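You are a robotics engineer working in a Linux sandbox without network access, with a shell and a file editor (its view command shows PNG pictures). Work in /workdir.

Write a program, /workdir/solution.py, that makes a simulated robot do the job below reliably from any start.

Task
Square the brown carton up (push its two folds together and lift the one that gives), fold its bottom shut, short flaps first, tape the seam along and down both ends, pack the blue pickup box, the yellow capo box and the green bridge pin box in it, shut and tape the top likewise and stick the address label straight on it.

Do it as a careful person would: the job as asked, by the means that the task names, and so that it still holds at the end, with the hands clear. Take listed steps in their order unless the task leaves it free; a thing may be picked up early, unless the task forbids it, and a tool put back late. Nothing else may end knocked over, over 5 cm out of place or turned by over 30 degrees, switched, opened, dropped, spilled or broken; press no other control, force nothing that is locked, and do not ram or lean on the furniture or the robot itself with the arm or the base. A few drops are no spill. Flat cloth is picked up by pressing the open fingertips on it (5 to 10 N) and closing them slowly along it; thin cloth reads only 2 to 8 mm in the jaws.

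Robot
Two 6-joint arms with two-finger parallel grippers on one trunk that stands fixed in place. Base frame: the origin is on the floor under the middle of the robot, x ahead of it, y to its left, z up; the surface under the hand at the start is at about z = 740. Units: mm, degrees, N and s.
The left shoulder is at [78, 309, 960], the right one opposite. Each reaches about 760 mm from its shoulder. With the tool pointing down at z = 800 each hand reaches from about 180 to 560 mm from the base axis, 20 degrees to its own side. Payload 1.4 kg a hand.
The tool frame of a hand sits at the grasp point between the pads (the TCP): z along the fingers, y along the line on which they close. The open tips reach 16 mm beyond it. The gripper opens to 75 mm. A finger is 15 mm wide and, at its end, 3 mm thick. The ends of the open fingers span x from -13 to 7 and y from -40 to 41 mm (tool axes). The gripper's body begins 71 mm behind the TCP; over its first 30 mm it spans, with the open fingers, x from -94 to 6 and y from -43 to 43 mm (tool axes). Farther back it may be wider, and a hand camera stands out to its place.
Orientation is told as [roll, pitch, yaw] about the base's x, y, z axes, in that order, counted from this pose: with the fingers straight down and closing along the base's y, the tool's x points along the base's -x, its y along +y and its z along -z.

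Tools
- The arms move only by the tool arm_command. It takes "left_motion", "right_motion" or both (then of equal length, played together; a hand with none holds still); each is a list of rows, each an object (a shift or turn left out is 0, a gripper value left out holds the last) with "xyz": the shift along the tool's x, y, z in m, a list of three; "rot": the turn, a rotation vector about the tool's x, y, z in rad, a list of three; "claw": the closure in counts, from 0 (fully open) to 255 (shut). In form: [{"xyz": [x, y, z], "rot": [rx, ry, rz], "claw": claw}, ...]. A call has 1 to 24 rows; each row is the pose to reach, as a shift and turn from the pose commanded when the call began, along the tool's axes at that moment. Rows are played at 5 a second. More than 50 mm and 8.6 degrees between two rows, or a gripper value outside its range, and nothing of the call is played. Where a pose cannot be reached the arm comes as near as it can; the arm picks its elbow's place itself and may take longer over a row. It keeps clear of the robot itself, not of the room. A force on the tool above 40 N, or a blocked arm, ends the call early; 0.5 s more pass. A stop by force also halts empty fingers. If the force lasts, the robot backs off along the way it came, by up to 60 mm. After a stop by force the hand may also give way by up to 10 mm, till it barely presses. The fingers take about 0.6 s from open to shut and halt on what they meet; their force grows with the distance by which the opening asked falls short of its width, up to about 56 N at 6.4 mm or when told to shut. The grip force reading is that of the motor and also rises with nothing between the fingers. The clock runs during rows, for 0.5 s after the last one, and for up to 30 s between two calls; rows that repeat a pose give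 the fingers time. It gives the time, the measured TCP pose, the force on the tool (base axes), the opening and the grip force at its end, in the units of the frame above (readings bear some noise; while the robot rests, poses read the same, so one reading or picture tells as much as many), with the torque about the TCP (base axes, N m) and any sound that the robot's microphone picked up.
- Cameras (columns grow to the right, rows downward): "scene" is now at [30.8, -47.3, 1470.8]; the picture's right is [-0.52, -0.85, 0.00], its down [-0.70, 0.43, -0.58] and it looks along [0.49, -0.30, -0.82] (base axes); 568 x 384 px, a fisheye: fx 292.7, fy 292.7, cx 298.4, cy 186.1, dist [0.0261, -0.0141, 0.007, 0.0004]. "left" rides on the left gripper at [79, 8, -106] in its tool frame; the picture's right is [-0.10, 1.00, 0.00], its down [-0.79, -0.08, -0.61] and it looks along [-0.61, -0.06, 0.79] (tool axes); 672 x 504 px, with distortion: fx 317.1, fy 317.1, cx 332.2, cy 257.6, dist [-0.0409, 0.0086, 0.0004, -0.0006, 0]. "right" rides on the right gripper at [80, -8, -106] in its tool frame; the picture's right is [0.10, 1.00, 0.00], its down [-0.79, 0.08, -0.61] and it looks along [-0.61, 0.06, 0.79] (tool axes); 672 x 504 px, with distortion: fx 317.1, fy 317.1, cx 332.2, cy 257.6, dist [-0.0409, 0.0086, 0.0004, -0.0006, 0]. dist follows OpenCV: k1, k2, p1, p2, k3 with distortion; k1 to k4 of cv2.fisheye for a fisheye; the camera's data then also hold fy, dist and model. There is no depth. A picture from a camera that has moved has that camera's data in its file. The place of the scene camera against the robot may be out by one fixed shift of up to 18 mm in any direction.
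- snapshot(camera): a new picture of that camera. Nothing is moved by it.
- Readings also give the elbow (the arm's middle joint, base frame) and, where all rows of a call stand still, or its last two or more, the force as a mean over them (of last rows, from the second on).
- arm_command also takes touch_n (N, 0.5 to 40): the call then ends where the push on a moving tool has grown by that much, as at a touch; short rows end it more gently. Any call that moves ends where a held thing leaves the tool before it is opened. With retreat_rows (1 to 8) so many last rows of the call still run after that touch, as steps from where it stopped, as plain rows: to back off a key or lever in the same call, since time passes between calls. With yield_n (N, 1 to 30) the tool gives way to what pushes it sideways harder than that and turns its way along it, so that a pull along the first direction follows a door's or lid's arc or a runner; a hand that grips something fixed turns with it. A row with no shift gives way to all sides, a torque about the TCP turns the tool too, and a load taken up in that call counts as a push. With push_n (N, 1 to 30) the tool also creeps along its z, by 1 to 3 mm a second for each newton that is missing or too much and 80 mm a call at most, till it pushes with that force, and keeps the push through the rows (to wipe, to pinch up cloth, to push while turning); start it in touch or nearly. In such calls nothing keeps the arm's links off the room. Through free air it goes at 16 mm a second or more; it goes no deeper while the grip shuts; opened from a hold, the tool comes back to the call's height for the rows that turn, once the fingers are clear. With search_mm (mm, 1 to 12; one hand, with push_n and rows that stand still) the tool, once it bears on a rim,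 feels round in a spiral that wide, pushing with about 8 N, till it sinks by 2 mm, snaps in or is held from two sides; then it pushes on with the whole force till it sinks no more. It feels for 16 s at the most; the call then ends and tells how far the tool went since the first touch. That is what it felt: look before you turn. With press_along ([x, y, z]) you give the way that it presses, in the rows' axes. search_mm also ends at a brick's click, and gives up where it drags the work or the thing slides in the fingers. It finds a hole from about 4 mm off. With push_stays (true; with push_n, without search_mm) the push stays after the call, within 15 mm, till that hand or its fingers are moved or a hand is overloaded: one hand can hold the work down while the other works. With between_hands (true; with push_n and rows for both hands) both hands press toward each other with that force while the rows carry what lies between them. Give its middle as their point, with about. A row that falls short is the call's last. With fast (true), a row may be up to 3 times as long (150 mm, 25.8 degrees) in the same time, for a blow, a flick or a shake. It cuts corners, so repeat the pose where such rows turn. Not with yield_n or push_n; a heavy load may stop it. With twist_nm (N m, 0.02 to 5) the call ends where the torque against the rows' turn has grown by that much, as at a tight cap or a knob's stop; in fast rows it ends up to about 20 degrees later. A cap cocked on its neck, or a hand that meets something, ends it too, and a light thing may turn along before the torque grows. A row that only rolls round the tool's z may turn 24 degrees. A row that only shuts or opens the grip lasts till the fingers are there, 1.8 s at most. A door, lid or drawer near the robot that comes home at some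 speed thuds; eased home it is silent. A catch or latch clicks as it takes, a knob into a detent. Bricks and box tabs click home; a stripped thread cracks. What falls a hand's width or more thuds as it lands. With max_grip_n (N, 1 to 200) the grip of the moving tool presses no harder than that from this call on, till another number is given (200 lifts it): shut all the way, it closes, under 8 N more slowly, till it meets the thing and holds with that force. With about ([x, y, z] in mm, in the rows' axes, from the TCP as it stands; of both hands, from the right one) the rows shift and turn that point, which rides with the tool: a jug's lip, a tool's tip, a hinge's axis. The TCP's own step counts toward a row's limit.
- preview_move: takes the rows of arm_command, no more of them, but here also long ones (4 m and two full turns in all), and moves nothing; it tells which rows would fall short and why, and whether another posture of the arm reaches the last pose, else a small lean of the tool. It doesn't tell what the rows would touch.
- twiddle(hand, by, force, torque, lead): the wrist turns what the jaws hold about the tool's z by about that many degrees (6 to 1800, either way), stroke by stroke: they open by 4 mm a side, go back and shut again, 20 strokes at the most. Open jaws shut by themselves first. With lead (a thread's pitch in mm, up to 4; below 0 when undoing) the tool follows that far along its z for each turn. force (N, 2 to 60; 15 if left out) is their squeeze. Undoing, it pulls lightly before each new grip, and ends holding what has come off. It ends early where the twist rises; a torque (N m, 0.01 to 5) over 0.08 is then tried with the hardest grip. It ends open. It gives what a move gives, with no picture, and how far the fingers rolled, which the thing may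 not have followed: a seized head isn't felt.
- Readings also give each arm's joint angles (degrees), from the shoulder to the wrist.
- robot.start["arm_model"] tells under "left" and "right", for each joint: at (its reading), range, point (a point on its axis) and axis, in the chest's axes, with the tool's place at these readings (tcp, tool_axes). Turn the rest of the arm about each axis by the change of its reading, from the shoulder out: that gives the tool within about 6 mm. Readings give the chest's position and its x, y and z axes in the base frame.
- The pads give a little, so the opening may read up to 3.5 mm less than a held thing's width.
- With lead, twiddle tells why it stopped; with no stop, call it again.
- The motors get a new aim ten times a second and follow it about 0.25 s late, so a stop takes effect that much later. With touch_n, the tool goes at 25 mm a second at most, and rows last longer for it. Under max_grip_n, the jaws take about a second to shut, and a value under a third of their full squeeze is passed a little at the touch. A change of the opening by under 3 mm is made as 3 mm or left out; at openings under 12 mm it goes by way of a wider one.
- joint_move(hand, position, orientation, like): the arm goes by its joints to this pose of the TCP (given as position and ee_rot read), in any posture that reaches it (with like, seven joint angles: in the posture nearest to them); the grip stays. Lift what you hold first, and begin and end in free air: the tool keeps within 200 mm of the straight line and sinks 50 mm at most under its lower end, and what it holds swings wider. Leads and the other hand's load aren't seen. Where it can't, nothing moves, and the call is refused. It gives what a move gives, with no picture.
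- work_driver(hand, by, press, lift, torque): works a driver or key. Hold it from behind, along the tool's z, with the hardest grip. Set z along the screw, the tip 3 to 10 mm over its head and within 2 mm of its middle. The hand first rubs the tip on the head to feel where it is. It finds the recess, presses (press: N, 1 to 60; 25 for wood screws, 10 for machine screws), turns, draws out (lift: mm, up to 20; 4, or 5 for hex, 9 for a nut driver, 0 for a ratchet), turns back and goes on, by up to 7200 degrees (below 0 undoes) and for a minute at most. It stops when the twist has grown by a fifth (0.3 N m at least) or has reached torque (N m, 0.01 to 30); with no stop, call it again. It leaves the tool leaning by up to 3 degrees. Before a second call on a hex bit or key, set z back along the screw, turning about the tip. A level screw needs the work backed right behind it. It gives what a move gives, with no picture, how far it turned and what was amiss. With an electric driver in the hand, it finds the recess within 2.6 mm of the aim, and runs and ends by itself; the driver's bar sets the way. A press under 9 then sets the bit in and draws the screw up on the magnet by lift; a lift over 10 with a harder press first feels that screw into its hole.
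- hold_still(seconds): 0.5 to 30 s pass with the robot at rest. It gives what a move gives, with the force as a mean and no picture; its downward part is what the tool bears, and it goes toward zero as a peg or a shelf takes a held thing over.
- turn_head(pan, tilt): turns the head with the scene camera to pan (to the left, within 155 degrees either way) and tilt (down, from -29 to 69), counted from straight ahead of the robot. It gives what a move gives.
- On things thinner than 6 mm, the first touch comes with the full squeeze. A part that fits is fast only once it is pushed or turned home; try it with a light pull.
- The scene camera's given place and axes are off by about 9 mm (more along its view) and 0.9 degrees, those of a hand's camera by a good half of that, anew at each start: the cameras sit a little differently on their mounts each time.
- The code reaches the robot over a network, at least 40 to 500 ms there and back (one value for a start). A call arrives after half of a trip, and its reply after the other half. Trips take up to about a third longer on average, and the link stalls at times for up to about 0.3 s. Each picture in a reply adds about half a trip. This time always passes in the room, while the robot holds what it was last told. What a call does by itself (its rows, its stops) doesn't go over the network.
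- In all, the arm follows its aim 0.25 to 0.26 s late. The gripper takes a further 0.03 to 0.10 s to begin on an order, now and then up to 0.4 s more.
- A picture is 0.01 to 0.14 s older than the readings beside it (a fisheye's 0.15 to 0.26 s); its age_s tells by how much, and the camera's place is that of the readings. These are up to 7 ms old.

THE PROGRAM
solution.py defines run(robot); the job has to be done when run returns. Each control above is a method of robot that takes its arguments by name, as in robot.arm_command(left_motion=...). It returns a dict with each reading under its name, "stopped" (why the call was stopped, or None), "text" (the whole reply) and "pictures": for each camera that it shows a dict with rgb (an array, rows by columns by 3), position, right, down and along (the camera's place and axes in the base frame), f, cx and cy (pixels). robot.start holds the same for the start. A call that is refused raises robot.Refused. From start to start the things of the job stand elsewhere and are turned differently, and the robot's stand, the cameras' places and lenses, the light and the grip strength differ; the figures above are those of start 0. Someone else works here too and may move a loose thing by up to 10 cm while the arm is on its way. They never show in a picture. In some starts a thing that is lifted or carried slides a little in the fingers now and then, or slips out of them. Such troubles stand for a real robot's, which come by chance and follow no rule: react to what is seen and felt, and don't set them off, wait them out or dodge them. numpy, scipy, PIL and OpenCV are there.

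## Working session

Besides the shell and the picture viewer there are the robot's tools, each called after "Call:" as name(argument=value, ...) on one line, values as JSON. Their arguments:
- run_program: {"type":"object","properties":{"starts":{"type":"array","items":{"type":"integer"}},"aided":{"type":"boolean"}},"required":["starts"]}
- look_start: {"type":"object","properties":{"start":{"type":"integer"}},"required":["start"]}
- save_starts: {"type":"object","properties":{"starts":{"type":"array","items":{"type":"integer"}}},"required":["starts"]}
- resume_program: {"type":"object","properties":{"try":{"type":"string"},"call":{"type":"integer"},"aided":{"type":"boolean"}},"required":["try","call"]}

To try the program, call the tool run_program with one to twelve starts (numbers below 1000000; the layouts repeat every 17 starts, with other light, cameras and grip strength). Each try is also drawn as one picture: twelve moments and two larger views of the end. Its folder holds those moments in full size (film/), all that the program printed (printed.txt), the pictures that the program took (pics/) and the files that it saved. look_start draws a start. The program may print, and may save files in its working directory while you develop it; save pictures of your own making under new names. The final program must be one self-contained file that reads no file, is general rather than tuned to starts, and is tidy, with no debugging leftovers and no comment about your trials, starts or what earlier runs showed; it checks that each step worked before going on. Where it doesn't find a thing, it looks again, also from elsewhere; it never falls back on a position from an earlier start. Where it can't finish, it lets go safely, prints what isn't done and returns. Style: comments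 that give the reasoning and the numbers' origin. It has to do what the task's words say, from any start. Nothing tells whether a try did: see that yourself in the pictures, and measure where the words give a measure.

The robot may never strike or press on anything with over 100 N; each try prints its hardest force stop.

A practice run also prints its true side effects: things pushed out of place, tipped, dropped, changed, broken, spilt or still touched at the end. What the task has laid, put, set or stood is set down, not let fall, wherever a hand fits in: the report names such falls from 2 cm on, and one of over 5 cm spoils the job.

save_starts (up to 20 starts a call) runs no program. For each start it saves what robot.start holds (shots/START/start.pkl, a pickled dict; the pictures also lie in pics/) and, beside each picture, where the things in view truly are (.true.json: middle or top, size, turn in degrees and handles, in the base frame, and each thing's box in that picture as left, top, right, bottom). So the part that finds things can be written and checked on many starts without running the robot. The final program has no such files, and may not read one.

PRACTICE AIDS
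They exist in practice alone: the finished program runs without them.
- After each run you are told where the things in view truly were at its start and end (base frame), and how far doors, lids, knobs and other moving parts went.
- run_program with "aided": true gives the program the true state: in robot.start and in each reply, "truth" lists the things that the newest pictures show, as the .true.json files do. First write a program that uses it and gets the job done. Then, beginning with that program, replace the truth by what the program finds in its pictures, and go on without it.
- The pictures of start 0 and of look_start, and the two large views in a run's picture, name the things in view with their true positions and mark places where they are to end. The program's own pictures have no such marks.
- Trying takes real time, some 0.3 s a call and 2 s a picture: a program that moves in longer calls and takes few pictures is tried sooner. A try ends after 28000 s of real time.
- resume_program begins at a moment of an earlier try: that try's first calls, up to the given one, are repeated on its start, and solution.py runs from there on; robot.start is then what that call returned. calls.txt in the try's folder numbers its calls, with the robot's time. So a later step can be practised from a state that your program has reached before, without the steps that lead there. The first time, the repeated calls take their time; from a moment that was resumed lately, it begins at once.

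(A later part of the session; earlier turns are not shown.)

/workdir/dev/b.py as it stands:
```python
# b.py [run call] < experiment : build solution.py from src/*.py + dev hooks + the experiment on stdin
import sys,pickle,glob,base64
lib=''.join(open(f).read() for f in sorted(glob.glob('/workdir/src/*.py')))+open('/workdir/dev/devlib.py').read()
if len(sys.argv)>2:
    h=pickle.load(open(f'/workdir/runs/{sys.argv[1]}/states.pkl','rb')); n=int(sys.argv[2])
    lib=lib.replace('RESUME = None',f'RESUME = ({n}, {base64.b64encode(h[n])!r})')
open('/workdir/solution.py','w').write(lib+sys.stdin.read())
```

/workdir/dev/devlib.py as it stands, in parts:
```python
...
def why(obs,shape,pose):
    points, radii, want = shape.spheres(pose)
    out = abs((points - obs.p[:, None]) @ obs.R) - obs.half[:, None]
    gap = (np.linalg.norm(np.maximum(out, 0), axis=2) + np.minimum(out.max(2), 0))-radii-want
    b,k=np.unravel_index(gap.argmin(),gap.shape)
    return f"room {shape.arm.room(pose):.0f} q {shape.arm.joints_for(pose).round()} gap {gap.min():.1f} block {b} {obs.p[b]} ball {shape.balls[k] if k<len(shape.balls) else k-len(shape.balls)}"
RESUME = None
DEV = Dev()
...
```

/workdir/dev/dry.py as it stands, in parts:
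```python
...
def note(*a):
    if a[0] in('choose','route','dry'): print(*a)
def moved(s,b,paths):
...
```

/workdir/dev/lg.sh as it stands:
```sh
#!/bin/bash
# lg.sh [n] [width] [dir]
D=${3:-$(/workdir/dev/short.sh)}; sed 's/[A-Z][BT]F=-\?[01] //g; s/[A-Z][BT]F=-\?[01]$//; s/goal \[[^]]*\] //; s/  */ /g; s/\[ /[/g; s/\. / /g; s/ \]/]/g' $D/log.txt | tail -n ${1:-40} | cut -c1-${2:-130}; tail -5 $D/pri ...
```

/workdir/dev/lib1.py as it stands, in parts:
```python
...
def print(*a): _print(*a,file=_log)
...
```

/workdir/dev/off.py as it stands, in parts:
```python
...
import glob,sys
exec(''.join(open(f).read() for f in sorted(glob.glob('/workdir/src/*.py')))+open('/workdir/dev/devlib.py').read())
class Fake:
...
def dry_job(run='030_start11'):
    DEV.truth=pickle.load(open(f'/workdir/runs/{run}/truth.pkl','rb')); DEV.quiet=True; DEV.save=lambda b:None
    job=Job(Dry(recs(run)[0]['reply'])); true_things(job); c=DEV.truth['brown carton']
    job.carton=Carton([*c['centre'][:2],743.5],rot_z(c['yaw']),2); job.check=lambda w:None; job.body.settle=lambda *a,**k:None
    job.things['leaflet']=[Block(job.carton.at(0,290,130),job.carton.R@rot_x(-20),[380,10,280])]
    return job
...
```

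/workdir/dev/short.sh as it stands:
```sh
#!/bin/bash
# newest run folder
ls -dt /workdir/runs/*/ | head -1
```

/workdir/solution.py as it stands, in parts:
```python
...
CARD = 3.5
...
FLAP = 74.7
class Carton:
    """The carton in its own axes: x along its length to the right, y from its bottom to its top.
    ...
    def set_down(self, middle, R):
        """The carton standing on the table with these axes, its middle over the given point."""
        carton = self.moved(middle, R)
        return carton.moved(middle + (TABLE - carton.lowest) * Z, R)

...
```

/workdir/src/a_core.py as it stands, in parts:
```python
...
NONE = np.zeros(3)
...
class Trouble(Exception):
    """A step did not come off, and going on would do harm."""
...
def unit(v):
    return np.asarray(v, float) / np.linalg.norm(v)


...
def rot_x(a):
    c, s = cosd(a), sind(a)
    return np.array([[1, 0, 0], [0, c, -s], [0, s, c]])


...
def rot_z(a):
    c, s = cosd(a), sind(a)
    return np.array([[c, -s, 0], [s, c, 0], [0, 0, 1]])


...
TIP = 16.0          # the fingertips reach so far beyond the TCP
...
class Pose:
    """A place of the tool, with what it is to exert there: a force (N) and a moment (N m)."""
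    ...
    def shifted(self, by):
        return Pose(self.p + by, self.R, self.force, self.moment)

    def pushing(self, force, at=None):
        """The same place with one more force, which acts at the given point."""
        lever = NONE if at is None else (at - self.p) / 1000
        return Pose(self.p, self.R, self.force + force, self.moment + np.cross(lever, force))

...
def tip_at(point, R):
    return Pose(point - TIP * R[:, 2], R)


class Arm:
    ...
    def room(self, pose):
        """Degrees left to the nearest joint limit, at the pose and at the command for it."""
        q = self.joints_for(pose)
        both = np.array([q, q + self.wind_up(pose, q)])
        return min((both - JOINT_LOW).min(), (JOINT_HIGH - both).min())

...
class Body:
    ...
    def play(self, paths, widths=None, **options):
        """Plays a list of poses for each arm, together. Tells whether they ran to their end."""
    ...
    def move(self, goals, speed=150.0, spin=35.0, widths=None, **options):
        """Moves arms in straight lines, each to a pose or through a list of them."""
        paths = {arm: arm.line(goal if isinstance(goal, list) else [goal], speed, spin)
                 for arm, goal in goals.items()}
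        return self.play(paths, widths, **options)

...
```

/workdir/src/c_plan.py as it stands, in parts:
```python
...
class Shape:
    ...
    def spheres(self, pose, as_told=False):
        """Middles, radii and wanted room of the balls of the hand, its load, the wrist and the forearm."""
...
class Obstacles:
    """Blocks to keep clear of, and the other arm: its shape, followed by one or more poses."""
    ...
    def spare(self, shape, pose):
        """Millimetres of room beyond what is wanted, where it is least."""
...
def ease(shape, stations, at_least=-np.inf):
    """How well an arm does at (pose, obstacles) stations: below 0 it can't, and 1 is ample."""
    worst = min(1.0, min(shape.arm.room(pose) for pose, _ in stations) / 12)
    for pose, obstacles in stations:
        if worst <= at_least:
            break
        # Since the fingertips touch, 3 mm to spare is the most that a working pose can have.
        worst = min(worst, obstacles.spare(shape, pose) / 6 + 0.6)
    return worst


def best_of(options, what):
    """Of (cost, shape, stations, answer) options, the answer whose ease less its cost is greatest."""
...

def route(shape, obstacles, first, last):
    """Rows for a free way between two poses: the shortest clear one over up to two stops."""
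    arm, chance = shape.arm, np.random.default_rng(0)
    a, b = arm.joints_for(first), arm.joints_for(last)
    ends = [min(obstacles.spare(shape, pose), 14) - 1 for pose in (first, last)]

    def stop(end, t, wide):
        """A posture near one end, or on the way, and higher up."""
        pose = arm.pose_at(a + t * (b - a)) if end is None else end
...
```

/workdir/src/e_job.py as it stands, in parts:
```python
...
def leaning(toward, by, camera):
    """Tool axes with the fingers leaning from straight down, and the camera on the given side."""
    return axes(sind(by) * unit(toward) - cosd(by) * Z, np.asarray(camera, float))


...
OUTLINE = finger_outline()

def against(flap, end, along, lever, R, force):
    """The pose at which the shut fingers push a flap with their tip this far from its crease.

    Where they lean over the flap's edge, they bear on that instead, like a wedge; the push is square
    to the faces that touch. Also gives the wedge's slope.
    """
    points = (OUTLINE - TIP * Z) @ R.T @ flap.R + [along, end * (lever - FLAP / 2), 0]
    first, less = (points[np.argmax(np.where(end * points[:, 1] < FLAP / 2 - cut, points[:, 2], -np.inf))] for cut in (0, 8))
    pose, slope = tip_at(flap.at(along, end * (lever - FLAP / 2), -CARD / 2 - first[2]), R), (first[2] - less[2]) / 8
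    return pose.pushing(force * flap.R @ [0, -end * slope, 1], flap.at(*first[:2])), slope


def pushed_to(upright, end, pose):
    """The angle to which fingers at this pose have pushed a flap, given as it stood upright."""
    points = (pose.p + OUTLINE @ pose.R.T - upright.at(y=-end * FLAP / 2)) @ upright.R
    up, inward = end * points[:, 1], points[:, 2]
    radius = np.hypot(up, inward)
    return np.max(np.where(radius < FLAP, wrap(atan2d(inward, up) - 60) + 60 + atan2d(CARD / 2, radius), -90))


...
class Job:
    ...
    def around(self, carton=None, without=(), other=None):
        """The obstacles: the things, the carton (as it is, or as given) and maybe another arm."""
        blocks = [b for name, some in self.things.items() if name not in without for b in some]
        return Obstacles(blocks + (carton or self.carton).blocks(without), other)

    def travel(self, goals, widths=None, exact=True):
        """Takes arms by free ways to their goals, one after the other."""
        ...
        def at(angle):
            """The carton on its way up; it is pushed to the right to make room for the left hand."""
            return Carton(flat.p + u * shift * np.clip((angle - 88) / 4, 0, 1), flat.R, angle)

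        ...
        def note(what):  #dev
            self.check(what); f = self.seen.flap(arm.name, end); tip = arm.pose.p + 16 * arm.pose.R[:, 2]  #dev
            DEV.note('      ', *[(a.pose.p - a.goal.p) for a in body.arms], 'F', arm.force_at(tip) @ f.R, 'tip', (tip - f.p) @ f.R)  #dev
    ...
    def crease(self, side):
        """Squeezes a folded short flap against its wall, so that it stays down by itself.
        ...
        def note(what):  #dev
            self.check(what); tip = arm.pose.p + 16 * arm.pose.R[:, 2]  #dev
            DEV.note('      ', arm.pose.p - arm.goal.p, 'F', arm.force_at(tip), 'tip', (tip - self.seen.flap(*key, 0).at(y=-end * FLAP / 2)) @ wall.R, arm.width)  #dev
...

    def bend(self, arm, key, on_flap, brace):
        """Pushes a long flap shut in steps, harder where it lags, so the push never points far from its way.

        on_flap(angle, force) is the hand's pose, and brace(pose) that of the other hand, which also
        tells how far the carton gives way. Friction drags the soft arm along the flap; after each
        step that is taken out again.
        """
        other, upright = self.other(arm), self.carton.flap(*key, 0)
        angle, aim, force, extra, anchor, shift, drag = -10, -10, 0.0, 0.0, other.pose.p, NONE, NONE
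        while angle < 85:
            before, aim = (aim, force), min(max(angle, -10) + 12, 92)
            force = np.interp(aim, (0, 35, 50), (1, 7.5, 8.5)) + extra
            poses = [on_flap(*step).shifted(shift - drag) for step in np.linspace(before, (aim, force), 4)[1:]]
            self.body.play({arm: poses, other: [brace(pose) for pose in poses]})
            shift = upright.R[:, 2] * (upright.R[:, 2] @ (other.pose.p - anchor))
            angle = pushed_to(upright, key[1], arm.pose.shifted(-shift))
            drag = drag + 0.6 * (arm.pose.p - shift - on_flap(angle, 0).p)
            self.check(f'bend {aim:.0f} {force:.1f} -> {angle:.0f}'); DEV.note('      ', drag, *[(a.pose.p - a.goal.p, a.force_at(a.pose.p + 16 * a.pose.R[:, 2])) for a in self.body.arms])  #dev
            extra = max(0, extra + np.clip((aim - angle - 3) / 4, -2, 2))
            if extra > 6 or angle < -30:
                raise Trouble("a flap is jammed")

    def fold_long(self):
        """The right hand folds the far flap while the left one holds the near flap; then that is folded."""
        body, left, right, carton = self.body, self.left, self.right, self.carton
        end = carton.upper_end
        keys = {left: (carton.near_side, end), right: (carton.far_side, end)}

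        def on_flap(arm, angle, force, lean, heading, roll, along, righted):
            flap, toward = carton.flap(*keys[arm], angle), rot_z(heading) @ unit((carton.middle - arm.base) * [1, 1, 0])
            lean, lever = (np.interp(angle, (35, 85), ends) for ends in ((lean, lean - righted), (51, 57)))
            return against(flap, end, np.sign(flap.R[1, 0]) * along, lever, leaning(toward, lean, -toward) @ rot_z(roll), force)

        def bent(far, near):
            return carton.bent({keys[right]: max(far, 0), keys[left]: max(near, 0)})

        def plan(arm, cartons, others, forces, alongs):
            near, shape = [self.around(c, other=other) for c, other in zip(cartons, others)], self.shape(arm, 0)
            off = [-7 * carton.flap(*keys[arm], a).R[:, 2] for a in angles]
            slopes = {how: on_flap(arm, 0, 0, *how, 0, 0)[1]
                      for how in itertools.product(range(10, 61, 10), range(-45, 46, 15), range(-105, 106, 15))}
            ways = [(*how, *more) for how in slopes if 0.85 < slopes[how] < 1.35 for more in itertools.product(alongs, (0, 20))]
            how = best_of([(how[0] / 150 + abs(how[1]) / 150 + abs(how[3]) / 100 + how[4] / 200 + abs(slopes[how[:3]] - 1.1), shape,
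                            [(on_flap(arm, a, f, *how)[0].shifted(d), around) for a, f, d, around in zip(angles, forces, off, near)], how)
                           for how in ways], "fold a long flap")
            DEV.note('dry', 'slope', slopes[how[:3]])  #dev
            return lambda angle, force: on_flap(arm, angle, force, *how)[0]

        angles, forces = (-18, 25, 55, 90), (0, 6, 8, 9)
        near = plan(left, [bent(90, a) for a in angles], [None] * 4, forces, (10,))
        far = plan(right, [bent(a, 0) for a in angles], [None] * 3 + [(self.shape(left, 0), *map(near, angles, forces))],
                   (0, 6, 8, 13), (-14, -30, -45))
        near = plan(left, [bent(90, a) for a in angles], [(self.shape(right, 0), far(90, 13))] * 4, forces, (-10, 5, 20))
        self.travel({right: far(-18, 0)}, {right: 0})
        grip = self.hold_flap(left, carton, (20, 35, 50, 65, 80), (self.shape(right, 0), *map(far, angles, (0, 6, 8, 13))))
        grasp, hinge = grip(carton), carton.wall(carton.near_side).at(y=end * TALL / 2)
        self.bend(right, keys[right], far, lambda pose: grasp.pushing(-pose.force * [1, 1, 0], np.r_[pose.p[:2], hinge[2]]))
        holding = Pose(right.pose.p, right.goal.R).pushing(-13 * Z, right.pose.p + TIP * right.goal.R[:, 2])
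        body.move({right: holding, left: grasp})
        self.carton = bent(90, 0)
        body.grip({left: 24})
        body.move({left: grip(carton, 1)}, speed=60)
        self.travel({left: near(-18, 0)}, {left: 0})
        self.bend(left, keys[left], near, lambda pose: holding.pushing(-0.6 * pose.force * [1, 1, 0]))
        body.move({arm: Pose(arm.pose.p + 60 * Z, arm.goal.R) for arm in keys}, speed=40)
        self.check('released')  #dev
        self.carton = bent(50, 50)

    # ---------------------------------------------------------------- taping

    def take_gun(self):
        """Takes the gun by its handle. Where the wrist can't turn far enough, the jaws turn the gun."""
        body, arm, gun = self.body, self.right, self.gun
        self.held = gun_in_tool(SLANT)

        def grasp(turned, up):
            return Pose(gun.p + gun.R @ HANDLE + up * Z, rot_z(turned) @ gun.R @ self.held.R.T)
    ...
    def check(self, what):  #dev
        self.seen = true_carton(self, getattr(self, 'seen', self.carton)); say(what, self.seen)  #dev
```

```bash
cd /workdir
python - <<'E'
s=open('src/e_job.py').read()
a=s.index("def against(flap"); b=s.index("def pushed_to(")
s=s[:a]+'''def against(flap, end, along, lever, R, force):
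    """The pose at which the shut fingers push a flap at a place along it, with their tip this far from its crease.

    Where they lean over the flap's edge, they bear on that instead, like a wedge; the push is square
    to the faces that touch. Also gives the wedge's slope.
    """
    points = (OUTLINE - TIP * Z) @ R.T @ flap.R + [0, end * (lever - FLAP / 2), 0]
    first, less = (points[np.argmax(np.where(end * points[:, 1] < FLAP / 2 - cut, points[:, 2], -np.inf))] for cut in (0, 8))
    pose = tip_at(flap.at(along - first[0], end * (lever - FLAP / 2), -CARD / 2 - first[2]), R)
    slope = (first[2] - less[2]) / 8
    return pose.pushing(force * flap.R @ [0, -end * slope, 1], flap.at(along, first[1])), slope


'''+s[b:]
a=s.index("    def bend(self"); b=s.index("    # ---------------------------------------------------------------- taping")
s=s[:a]+'''    def fold_long(self):
        """Folds both long flaps at once, so that the two pushes cancel: the far one with the right hand."""
        body, carton, end = self.body, self.carton, self.carton.upper_end
        keys = {self.left: (carton.near_side, end), self.right: (carton.far_side, end)}

        def on_flap(arm, angle, force, lean, heading, roll):
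            flap, toward = carton.flap(*keys[arm], angle), rot_z(heading) @ unit((carton.middle - arm.base) * [1, 1, 0])
            along = -arm.side * np.sign(flap.R[1, 0]) * np.interp(angle, (35, 80), (0, 14))
            return against(flap, end, along, np.interp(angle, (20, 55), (57, 62)), leaning(toward, lean, -toward) @ rot_z(roll), force)

        def bent(angle):
            return carton.bent(dict.fromkeys(keys.values(), max(angle, 0)))

        steps, hows = ((-18, 0), (25, 6), (55, 8), (90, 8)), {}
        for arm in (self.left, self.right, self.left):
            other, shape = self.other(arm), self.shape(arm, 0)
            near = [self.around(bent(a), other=hows.get(other) and (self.shape(other, 0), on_flap(other, a, f, *hows[other])[0]))
                    for a, f in steps]
            off = [-7 * carton.flap(*keys[arm], a).R[:, 2] for a, _ in steps]
            slopes = {how: on_flap(arm, 0, 0, *how)[1]
                      for how in itertools.product(range(20, 61, 10), range(-30, 76, 15), range(-105, 106, 15))}
            hows[arm] = best_of([(abs(how[0] - 45) / 150 + abs(how[1]) / 150 + abs(slope - 0.6), shape,
                                  [(on_flap(arm, *step, *how)[0].shifted(d), around) for step, d, around in zip(steps, off, near)], how)
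                                 for how, slope in slopes.items() if 0.3 < slope < 1.1], "fold a long flap")
            DEV.note('dry', 'slope', slopes[hows[arm]])  #dev
        self.travel({arm: on_flap(arm, -18, 0, *how)[0] for arm, how in hows.items()}, dict.fromkeys(hows, 0))
        # In steps, and harder where the flaps lag, so that the push never points far from their way.
        # Friction drags the soft arms along the flaps; after each step that is taken out again.
        angle, aim, force, extra, drag = -10, -10, 0.0, 0.0, dict.fromkeys(hows, NONE)
        while angle < 84:
            before, aim = (aim, force), min(max(angle, -10) + 11, 91)
            force = np.interp(aim, (0, 32, 50), (0.7, 7, 8)) + extra
            body.play({arm: [on_flap(arm, *step, *how)[0].shifted(-drag[arm]) for step in np.linspace(before, (aim, force), 4)[1:]]
                       for arm, how in hows.items()})
            angles = {arm: pushed_to(carton.flap(*key, 0), end, arm.pose) for arm, key in keys.items()}
            angle = np.mean(list(angles.values()))
            extra = max(0, extra + np.clip((aim - angle - 3) / 5, -2, 1))
            self.check(f'bend {aim:.0f} {force:.1f} -> {np.round(list(angles.values()))}'); DEV.note('      ', *drag.values())  #dev
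            if extra > 4 or min(angles.values()) < -30:
                break
            for arm, how in hows.items():
                drag[arm] = drag[arm] + 0.6 * (arm.pose.p - on_flap(arm, angle, 0, *how)[0].p) @ (np.eye(3) - np.outer(*[carton.flap(*keys[arm], angle).R[:, 2]] * 2))
        body.move({arm: Pose(arm.pose.p, arm.goal.R) for arm in keys}, speed=40)
        body.move({arm: arm.goal.shifted(60 * Z) for arm in keys}, speed=60)
        self.check('released')  #dev
        self.carton = bent(50)

'''+s[b:]
open('src/e_job.py','w').write(s)
E
time python dev/dry.py 066_start11 161 < tmp/e68b.py | grep -v room
```

```text
choose fold a long flap 1.0 0.94 [40, 0, -30] 
dry slope 0.5766550103988259
TROUBLE no way to fold a long flap
real	0m1.098s
user	0m1.187s
sys	0m0.066s
```

```bash
cd /workdir; python - <<'E'
s=open('dev/devlib.py').read()
s=s.replace('''    return f"room {shape.arm.room(pose):.0f} q''','''    o=''
    if obs.other:
        for t in (False,True):
            p=shape.spheres(pose,t)[0]; m,r,_=obs.other[t]; d=cdist(p,m)-r-radii[:,None]
            if t: d=np.where(np.maximum(radii[:,None],r)>34,d,999)
            i,j=np.unravel_index(d.argmin(),d.shape); o+=f' other{int(t)} {d.min():.0f} ({shape.balls[i,:3] if i<len(shape.balls) else i-len(shape.balls)} r{r[j]:.0f} at {m[j].round()})'
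    return o+f" room {shape.arm.room(pose):.0f} q''')
open('dev/devlib.py','w').write(s)
s=open('dev/dry.py').read()
s=s.replace("if a[0] in('choose','route','dry'): print(*a)","if a[0] in('choose','route','dry'): print(*a,flush=True)")
open('dev/dry.py','w').write(s)
E
python dev/dry.py 066_start11 161 < tmp/e68b.py
```

```text
choose fold a long flap 1.0 0.94 [40, 0, -30] 
dry slope 0.5766550103988259
choose fold a long flap -0.76 -1.52 [60, 60, 60] station 0/4  other0 32 (5 r38 at [ 298. -197. 1172.]) other1 32 (5 r38 at [ 298. -197. 1172.]) room 30 q [-1. 44. 63. 49. 32. -3.] gap 1.1 block 19 [ 500.2 -186.1  954.4] ball [ -6.   0. -82.  14.]
TROUBLE no way to fold a long flap
```

```bash
cd /workdir; python - <<'E'
s=open('src/c_plan.py').read()
s=s.replace('''def route(shape''','''def best_pair(lefts, rights, what):
    """The same for two arms that pass their stations together, and so need room from each other."""
    ranked = []
    for options in (lefts, rights):
        found = []
        for cost, shape, stations, answer in sorted(options, key=lambda option: option[0]):
            its_ease = ease(shape, stations, -0.5)
            if its_ease > -0.5 and len(found) < 30:
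                found.append((its_ease - cost, its_ease, shape, [pose for pose, _ in stations], answer))
        ranked.append(found)
    score, best = -np.inf, None
    for left, right in sorted(itertools.product(*ranked), key=lambda pair: -pair[0][0] - pair[1][0]):
        alone = left[0] + right[0]
        if alone <= score:
            break
        between = ease(right[2], ((pose, Obstacles([], (left[2], other))) for pose, other in zip(right[3], left[3])), score - alone + 1)
        if between > -0.5 and alone + between - 1 > score:
            score, best = alone + between - 1, (left[4], right[4])
            DEV.pair = left[1], right[1], between  #dev
    DEV.note('choose', what, [len(r) for r in ranked], round(score, 2), best, best and np.round(DEV.pair, 2))  #dev
    if best is None:
        raise Trouble(f"no way to {what}")
    return best


def route(shape''')
s=s.replace('''    worst = min(1.0, min(shape.arm.room(pose) for pose, _ in stations) / 12)
    for pose, obstacles in stations:
        if worst <= at_least:
            break
        # Since the fingertips touch, 3 mm to spare is the most that a working pose can have.
        worst = min(worst, obstacles.spare(shape, pose) / 6 + 0.6)
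    return worst
''','''    worst = 1.0
    for pose, obstacles in stations:
        worst = min(worst, shape.arm.room(pose) / 12)
        if worst > at_least:
            # Since the fingertips touch, 3 mm to spare is the most that a working pose can have.
            worst = min(worst, obstacles.spare(shape, pose) / 6 + 0.6)
        if worst <= at_least:
            break
    return worst
''')
s=s.replace('''            its_ease = ease(shape, stations, -0.5)
            if its_ease > -0.5 and len(found) < 30:
''','''            its_ease = ease(shape, stations, -0.5) if len(found) < 40 else -1
            if its_ease > -0.5:
''')
open('src/c_plan.py','w').write(s)
s=open('src/e_job.py').read()
a=s.index("        steps, hows = ((-18, 0)"); b=s.index("        self.travel({arm: on_flap(arm, -18, 0, *how)[0] for")
s=s[:a]+'''        def options(arm):
            shape, off = self.shape(arm, 0), [-7 * carton.flap(*keys[arm], a).R[:, 2] for a, _ in steps]
            for how in itertools.product(range(20, 71, 10), range(-30, 76, 15), range(-105, 106, 15)):
                slope = on_flap(arm, 0, 0, *how)[1]
                if 0.3 < slope < 1.1:
                    yield (abs(how[0] - 50) / 150 + abs(how[1] - 25 * (arm.side > 0)) / 150 + abs(slope - 0.6) / 2, shape,
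                           [(on_flap(arm, *step, *how)[0].shifted(d), around) for step, d, around in zip(steps, off, near)], how)

        steps = ((-18, 0), (25, 6), (55, 8), (90, 8))
        near = [self.around(bent(a)) for a, _ in steps]
        hows = dict(zip(body.arms, best_pair(*map(options, body.arms), "fold the long flaps")))
'''+s[b:]
s=s.replace("        keys = {self.left: (carton.near_side, end), self.right: (carton.far_side, end)}\n","        keys = {self.left: (carton.near_side, end), self.right: (carton.far_side, end)}\n        if getattr(DEV, 'swap', 0): keys = dict(zip(keys, list(keys.values())[::-1]))  #dev\n")
open('src/e_job.py','w').write(s)
E
cat > tmp/t.py <<'E'
from off import *
import time
job=dry_job(); job.things={}
def stop(*a,**k): raise Trouble('ok')
job.travel=stop
DEV.note=lambda *a:print(*a[2:],end=' ')
for up in (-90,90):
  for x,y,yaw in ((425,-200,-77),(370,-200,-77),(480,-200,-77),(425,-140,-77),(425,-200,-55),(425,-200,-95)):
    c=Carton([0,0,0],rot_z(yaw)@rot_x(up),89); e=c.upper_end
    c=c.bent({('left',e):92,('right',e):92})
    if up>0: c=c.bent({(s,-1):90 for s in Carton.SIDES})
    job.carton=c.set_down(np.array([x,y,0.]),c.R)
    for DEV.swap in (0,1):
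        t=time.time(); print(up,x,y,yaw,'swap',DEV.swap,end=' ')
        try: job.fold_long()
        except Trouble as err: print(round(time.time()-t,1))
E
dev/py tmp/t.py
```

```text
-90 425 -200 -77 swap 0 [40, 40] 1.7 ((60, 0, -45), (40, 45, 45)) [1. 1. 1.] 0.6
-90 425 -200 -77 swap 1 [0, 40] -inf None None 0.4
-90 370 -200 -77 swap 0 [40, 40] 1.72 ((60, 0, -30), (30, 30, 15)) [1. 1. 1.] 0.6
-90 370 -200 -77 swap 1 [14, 40] 1.64 ((50, 0, -60), (50, 45, 105)) [0.9 1.  1. ] 0.5
-90 480 -200 -77 swap 0 [35, 33] 1.64 ((60, 0, -30), (40, 30, 15)) [1. 1. 1.] 0.6
-90 480 -200 -77 swap 1 [0, 40] -inf None None 0.5
-90 425 -140 -77 swap 0 [40, 40] 1.84 ((50, 0, -45), (40, 30, 30)) [1. 1. 1.] 0.5
-90 425 -140 -77 swap 1 [9, 40] 1.54 ((50, 0, -60), (50, 45, 60)) [0.8 1.  1. ] 0.5
-90 425 -200 -55 swap 0 [28, 40] -inf None None 4.6
-90 425 -200 -55 swap 1 [29, 40] 1.56 ((50, 15, -45), (20, 30, 45)) [1. 1. 1.] 0.5
-90 425 -200 -95 swap 0 [40, 40] 1.78 ((50, 0, -60), (40, 30, 30)) [1. 1. 1.] 0.5
-90 425 -200 -95 swap 1 [0, 40] -inf None None 0.5
90 425 -200 -77 swap 0 [40, 40] 1.71 ((50, 0, -45), (40, 45, 30)) [1. 1. 1.] 0.6
90 425 -200 -77 swap 1 [7, 40] 1.24 ((60, -15, -60), (50, 45, 90)) [0.8 1.  1. ] 0.5
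90 370 -200 -77 swap 0 [40, 40] 1.57 ((50, 0, -15), (40, 60, 30)) [1. 1. 1.] 0.9
90 370 -200 -77 swap 1 [32, 40] 1.64 ((50, 0, -60), (50, 45, 105)) [0.9 1.  1. ] 0.5
90 480 -200 -77 swap 0 [40, 40] 1.7 ((60, 0, -45), (40, 30, 15)) [1. 1. 1.] 0.6
90 480 -200 -77 swap 1 [0, 40] -inf None None 0.4
90 425 -140 -77 swap 0 [40, 40] 1.79 ((60, 0, -45), (40, 30, 30)) [1. 1. 1.] 0.5
90 425 -140 -77 swap 1 [26, 40] 1.68 ((50, -15, -45), (50, 45, 60)) [1. 1. 1.] 0.5
90 425 -200 -55 swap 0 [40, 40] -0.04 ((60, 15, -45), (40, 45, 15)) [ 1.   1.  -0.5] 4.2
90 425 -200 -55 swap 1 [40, 40] 1.62 ((50, 0, 15), (50, 75, 60)) [1. 1. 1.] 0.5
90 425 -200 -95 swap 0 [40, 40] 1.78 ((50, 0, -60), (40, 30, 30)) [1. 1. 1.] 0.5
90 425 -200 -95 swap 1 [0, 40] -inf None None 0.5
```

```bash
cd /workdir; sed -i "/getattr(DEV, 'swap', 0)/d" src/e_job.py; python dev/dry.py 066_start11 161 < tmp/e68b.py | grep -v room
```

```text
choose fold the long flaps [40, 40] 1.71 ((60, 0, -30), (30, 30, 15)) [1. 1. 1.]
route right 0.0 11 [13 13] 
route left 0.0 42 [13 13] 
route right 0.0 14 [13.  3.] 
dry turned 18
route right 0.0 28 [-13.  13.] [-3, 7, 15, 19, 22, 19, 20, 24, 31, 39, 43, 37, 40, 50, 64, 78, 72, 68, 67, 69, 75, 79, 70, 61, 53, 44, 34, 30]
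route right 0.0 31 [13 13] 
route left 0.0 8 [10. 13.] 
dry ok 73.0 s
```

Call:
resume_program(try="066_start11", call=161, aided=true)

```text
start 11: the program crashed; ended at 316 s after 42 calls; force stops 0; side effects: order gun is still touched; picture: runs/070_start11/film.png
truly, at the start (base frame, mm): brown carton middle [386.0, -157.0, 742.0], turned -86.0 degrees; blue pickup box middle [261.0, 81.0, 758.0], turned 111.0 degrees; brown carton inside top [342.0, -160.0, 818.0], turned -86.0 degrees; yellow capo box middle [411.0, 72.0, 754.0], turned 136.0 degrees; green bridge pin box middle [453.0, 190.0, 753.0], turned 128.0 degrees; address label middle [584.0, 97.0, 815.0], turned -85.0 degrees; knurled brass nut middle [256.0, 400.0, 756.0], turned -90.0 degrees; chrome dome knob middle [310.0, 410.0, 749.0], turned -90.0 degrees; knurled brass nut middle [256.0, 350.0, 756.0], turned -90.0 degrees; new potentiometer middle [363.0, 417.0, 758.0], turned -90.0 degrees; chrome dome knob middle [310.0, 350.0, 749.0], turned -90.0 degrees; nut rail middle [256.0, 350.0, 747.0], turned -90.0 degrees; brown carton left bottom flap middle [299.0, -128.0, 748.0], turned to 0.0 degrees (shut 90.0, open 0.0); brown carton front bottom flap middle [298.0, -163.0, 742.0], turned to 0.0 degrees (shut 90.0, open 0.0); new potentiometer middle [363.0, 349.0, 758.0], turned -90.0 degrees; knurled brass nut middle [256.0, 300.0, 756.0], turned -90.0 degrees
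truly, at the end (base frame, mm): brown carton middle [414.0, -180.0, 866.0], turned -97.0 degrees; blue pickup box middle [261.0, 81.0, 758.0], turned 111.0 degrees; yellow capo box middle [411.0, 72.0, 754.0], turned 136.0 degrees; green bridge pin box middle [453.0, 190.0, 753.0], turned 128.0 degrees; address label middle [584.0, 97.0, 815.0], turned -85.0 degrees; brown carton front bottom flap middle [419.0, -181.0, 955.0], turned to 8.4 degrees (shut 90.0, open 0.0); red tape gun middle [462.0, -393.0, 1011.0], turned -80.0 degrees; brown carton right bottom flap middle [481.0, -267.0, 909.0], turned to 96.0 degrees (shut 90.0, open 0.0); brown carton back bottom flap middle [551.0, -205.0, 953.0], turned to 21.5 degrees (shut 90.0, open 0.0); brown carton front top flap middle [414.0, -181.0, 778.0], turned to 0.4 degrees (shut 90.0, open 0.0); brown carton back wall middle [565.0, -207.0, 866.0], turned to 92.5 degrees (shut 90.0, open 0.0); carton leaflet middle [680.0, -207.0, 873.0], turned -87.0 degrees; label feeder middle [610.0, 99.0, 777.0], turned -85.0 degrees
truly, parts that move: brown carton left bottom flap turns from 90 (shut) to 0 (open) degrees: 0 at the start, 0 to 96.6 on the way, 96.4 at the end; brown carton front bottom flap turns from 90 (shut) to 0 (open) degrees: 0 at the start, -1.2 to 22.1 on the way, 8.4 at the end; brown carton left wall turns from 90 (shut) to 0 (open) degrees: 87.4 at the start, 87.4 to 90.7 on the way, 87.5 at the end; brown carton back bottom flap turns from 90 (shut) to 0 (open) degrees: -5.8 at the start, -5.8 to 37 on the way, 21.5 at the end; brown carton back wall turns from 90 (shut) to 0 (open) degrees: 92.6 at the start, 89.3 to 92.6 on the way, 92.5 at the end; brown carton right bottom flap turns from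 90 (shut) to 0 (open) degrees: 96.3 at the start, 96 to 96.3 on the way, 96 at the end; brown carton left top flap turns from 90 (shut) to 0 (open) degrees: 1.1 at the start, 1.1 to 1.1 on the way, 1.1 at the end; brown carton front top flap turns from 90 (shut) to 0 (open) degrees: 1 at the start, -0.9 to 1.6 on the way, 0.4 at the end
Traceback (most recent call last):
  File "solution.py", line 1421, in run
    job.hold_shut(60,how)
    ~~~~~~~~~~~~~^^^^^^^^
  File "solution.py", line 1263, in hold_shut
    self.travel({arm: self.straddle(s, 70, 0, *how)}, {arm: OPEN})
    ~~~~~~~~~~~^^^^^^^^^^^^^^^^^^^^^^^^^^^^^^^^^^^^^^^^^^^^^^^^^^^
  File "solution.py", line 930, in travel
    rows = route(shape, self.around(other=(self.shape(other), other.goal)), arm.goal, goal)
  File "solution.py", line 716, in route
    raise Trouble(f"no free way for the {arm.name} arm")
<run_path>.Trouble: no free way for the left arm
```

```bash
cd /workdir; dev/lg.sh 200 190 | grep -v 'route\|choose' | sed 's/array//g; s/RB9. //; s/LB9. //; s/sq 8. low [0-9.]* //; s/ v \[-\?[0-2] -\?[0-2] -100.\]//' | awk '/shut/{print; getline; next}1' | cut -c1-130
```

```text
 162 start mid [424.8 -199.9 866.2] u [22 -97 -0.] BB-6 
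 173 bend 1 0.9 -> [3 3.] mid [421.1 -199.9 866.2] u [22 -98 -0.] FB2 
 [0 0 0.] [0 0 0.]
 175 bend 14 3.4 -> [14 17.] mid [420.9 -199 866.3] u [16 -99 -0.] FB11 BB12 
 [-0.6 1.4 -5.6] [0 0.3 -2.2]
 177 bend 27 5.9 -> [23 29.] mid [428.5 -197.9 867] u [14 -99 0.] FB14 BB27 
 [-3.3 4.7 -12.6] [0.9 -0.6 -4.3]
 179 bend 37 7.3 -> [29 39.] mid [427.1 -198.2 866.4] u [12 -99 -0.] FB22 BB37 
 [-7 8.1 -18.5] [2.2 -1.3 -6.6]
 181 bend 45 7.7 -> [64 55.] mid [484.1 -192.8 866.6] u [-2 -100 -0.] FB8 BB22 
 [-11.6 7.7 -25.2] [2 -2.4 -5.9]
 183 bend 70 8.0 -> [91 64.] mid [482 -192.8 866.4] u [-2 -100 0.] FB14 FT2 BB22 
 [-7.8 11.3 -22.5] [-5.2 0.6 -2.2]
 185 bend 88 8.0 -> [113 54.] mid [492.4 -194.8 866.4] u [-6 -100 0.] FB19 BB22 
 [-11.7 14.8 -23.2] [-4.6 3 -2.5]
 187 bend 91 8.4 -> [114 54.] mid [487.8 -197.5 866.3] u [-13 -99 -0.] sq 91 low 0.6 FB18 BB22 
 [-16.1 17.1 -23.6] [18.9 4.2 -5.2]
 190 released mid [489.3 -193.5 866.4] u [-13 -99 0.] FB8 BB22 
dry turned 18
 201 gun true-model (gun axes): centre [-0.1 0.4 -2.4] handle [-0 1.8 -2.5] tilt 0 0 w 22.0 52.2
  File "solution.py", line 930, in travel
    raise Trouble(f"no free way for the {arm.name} arm")
<run_path>.Trouble: no free way for the left arm
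```

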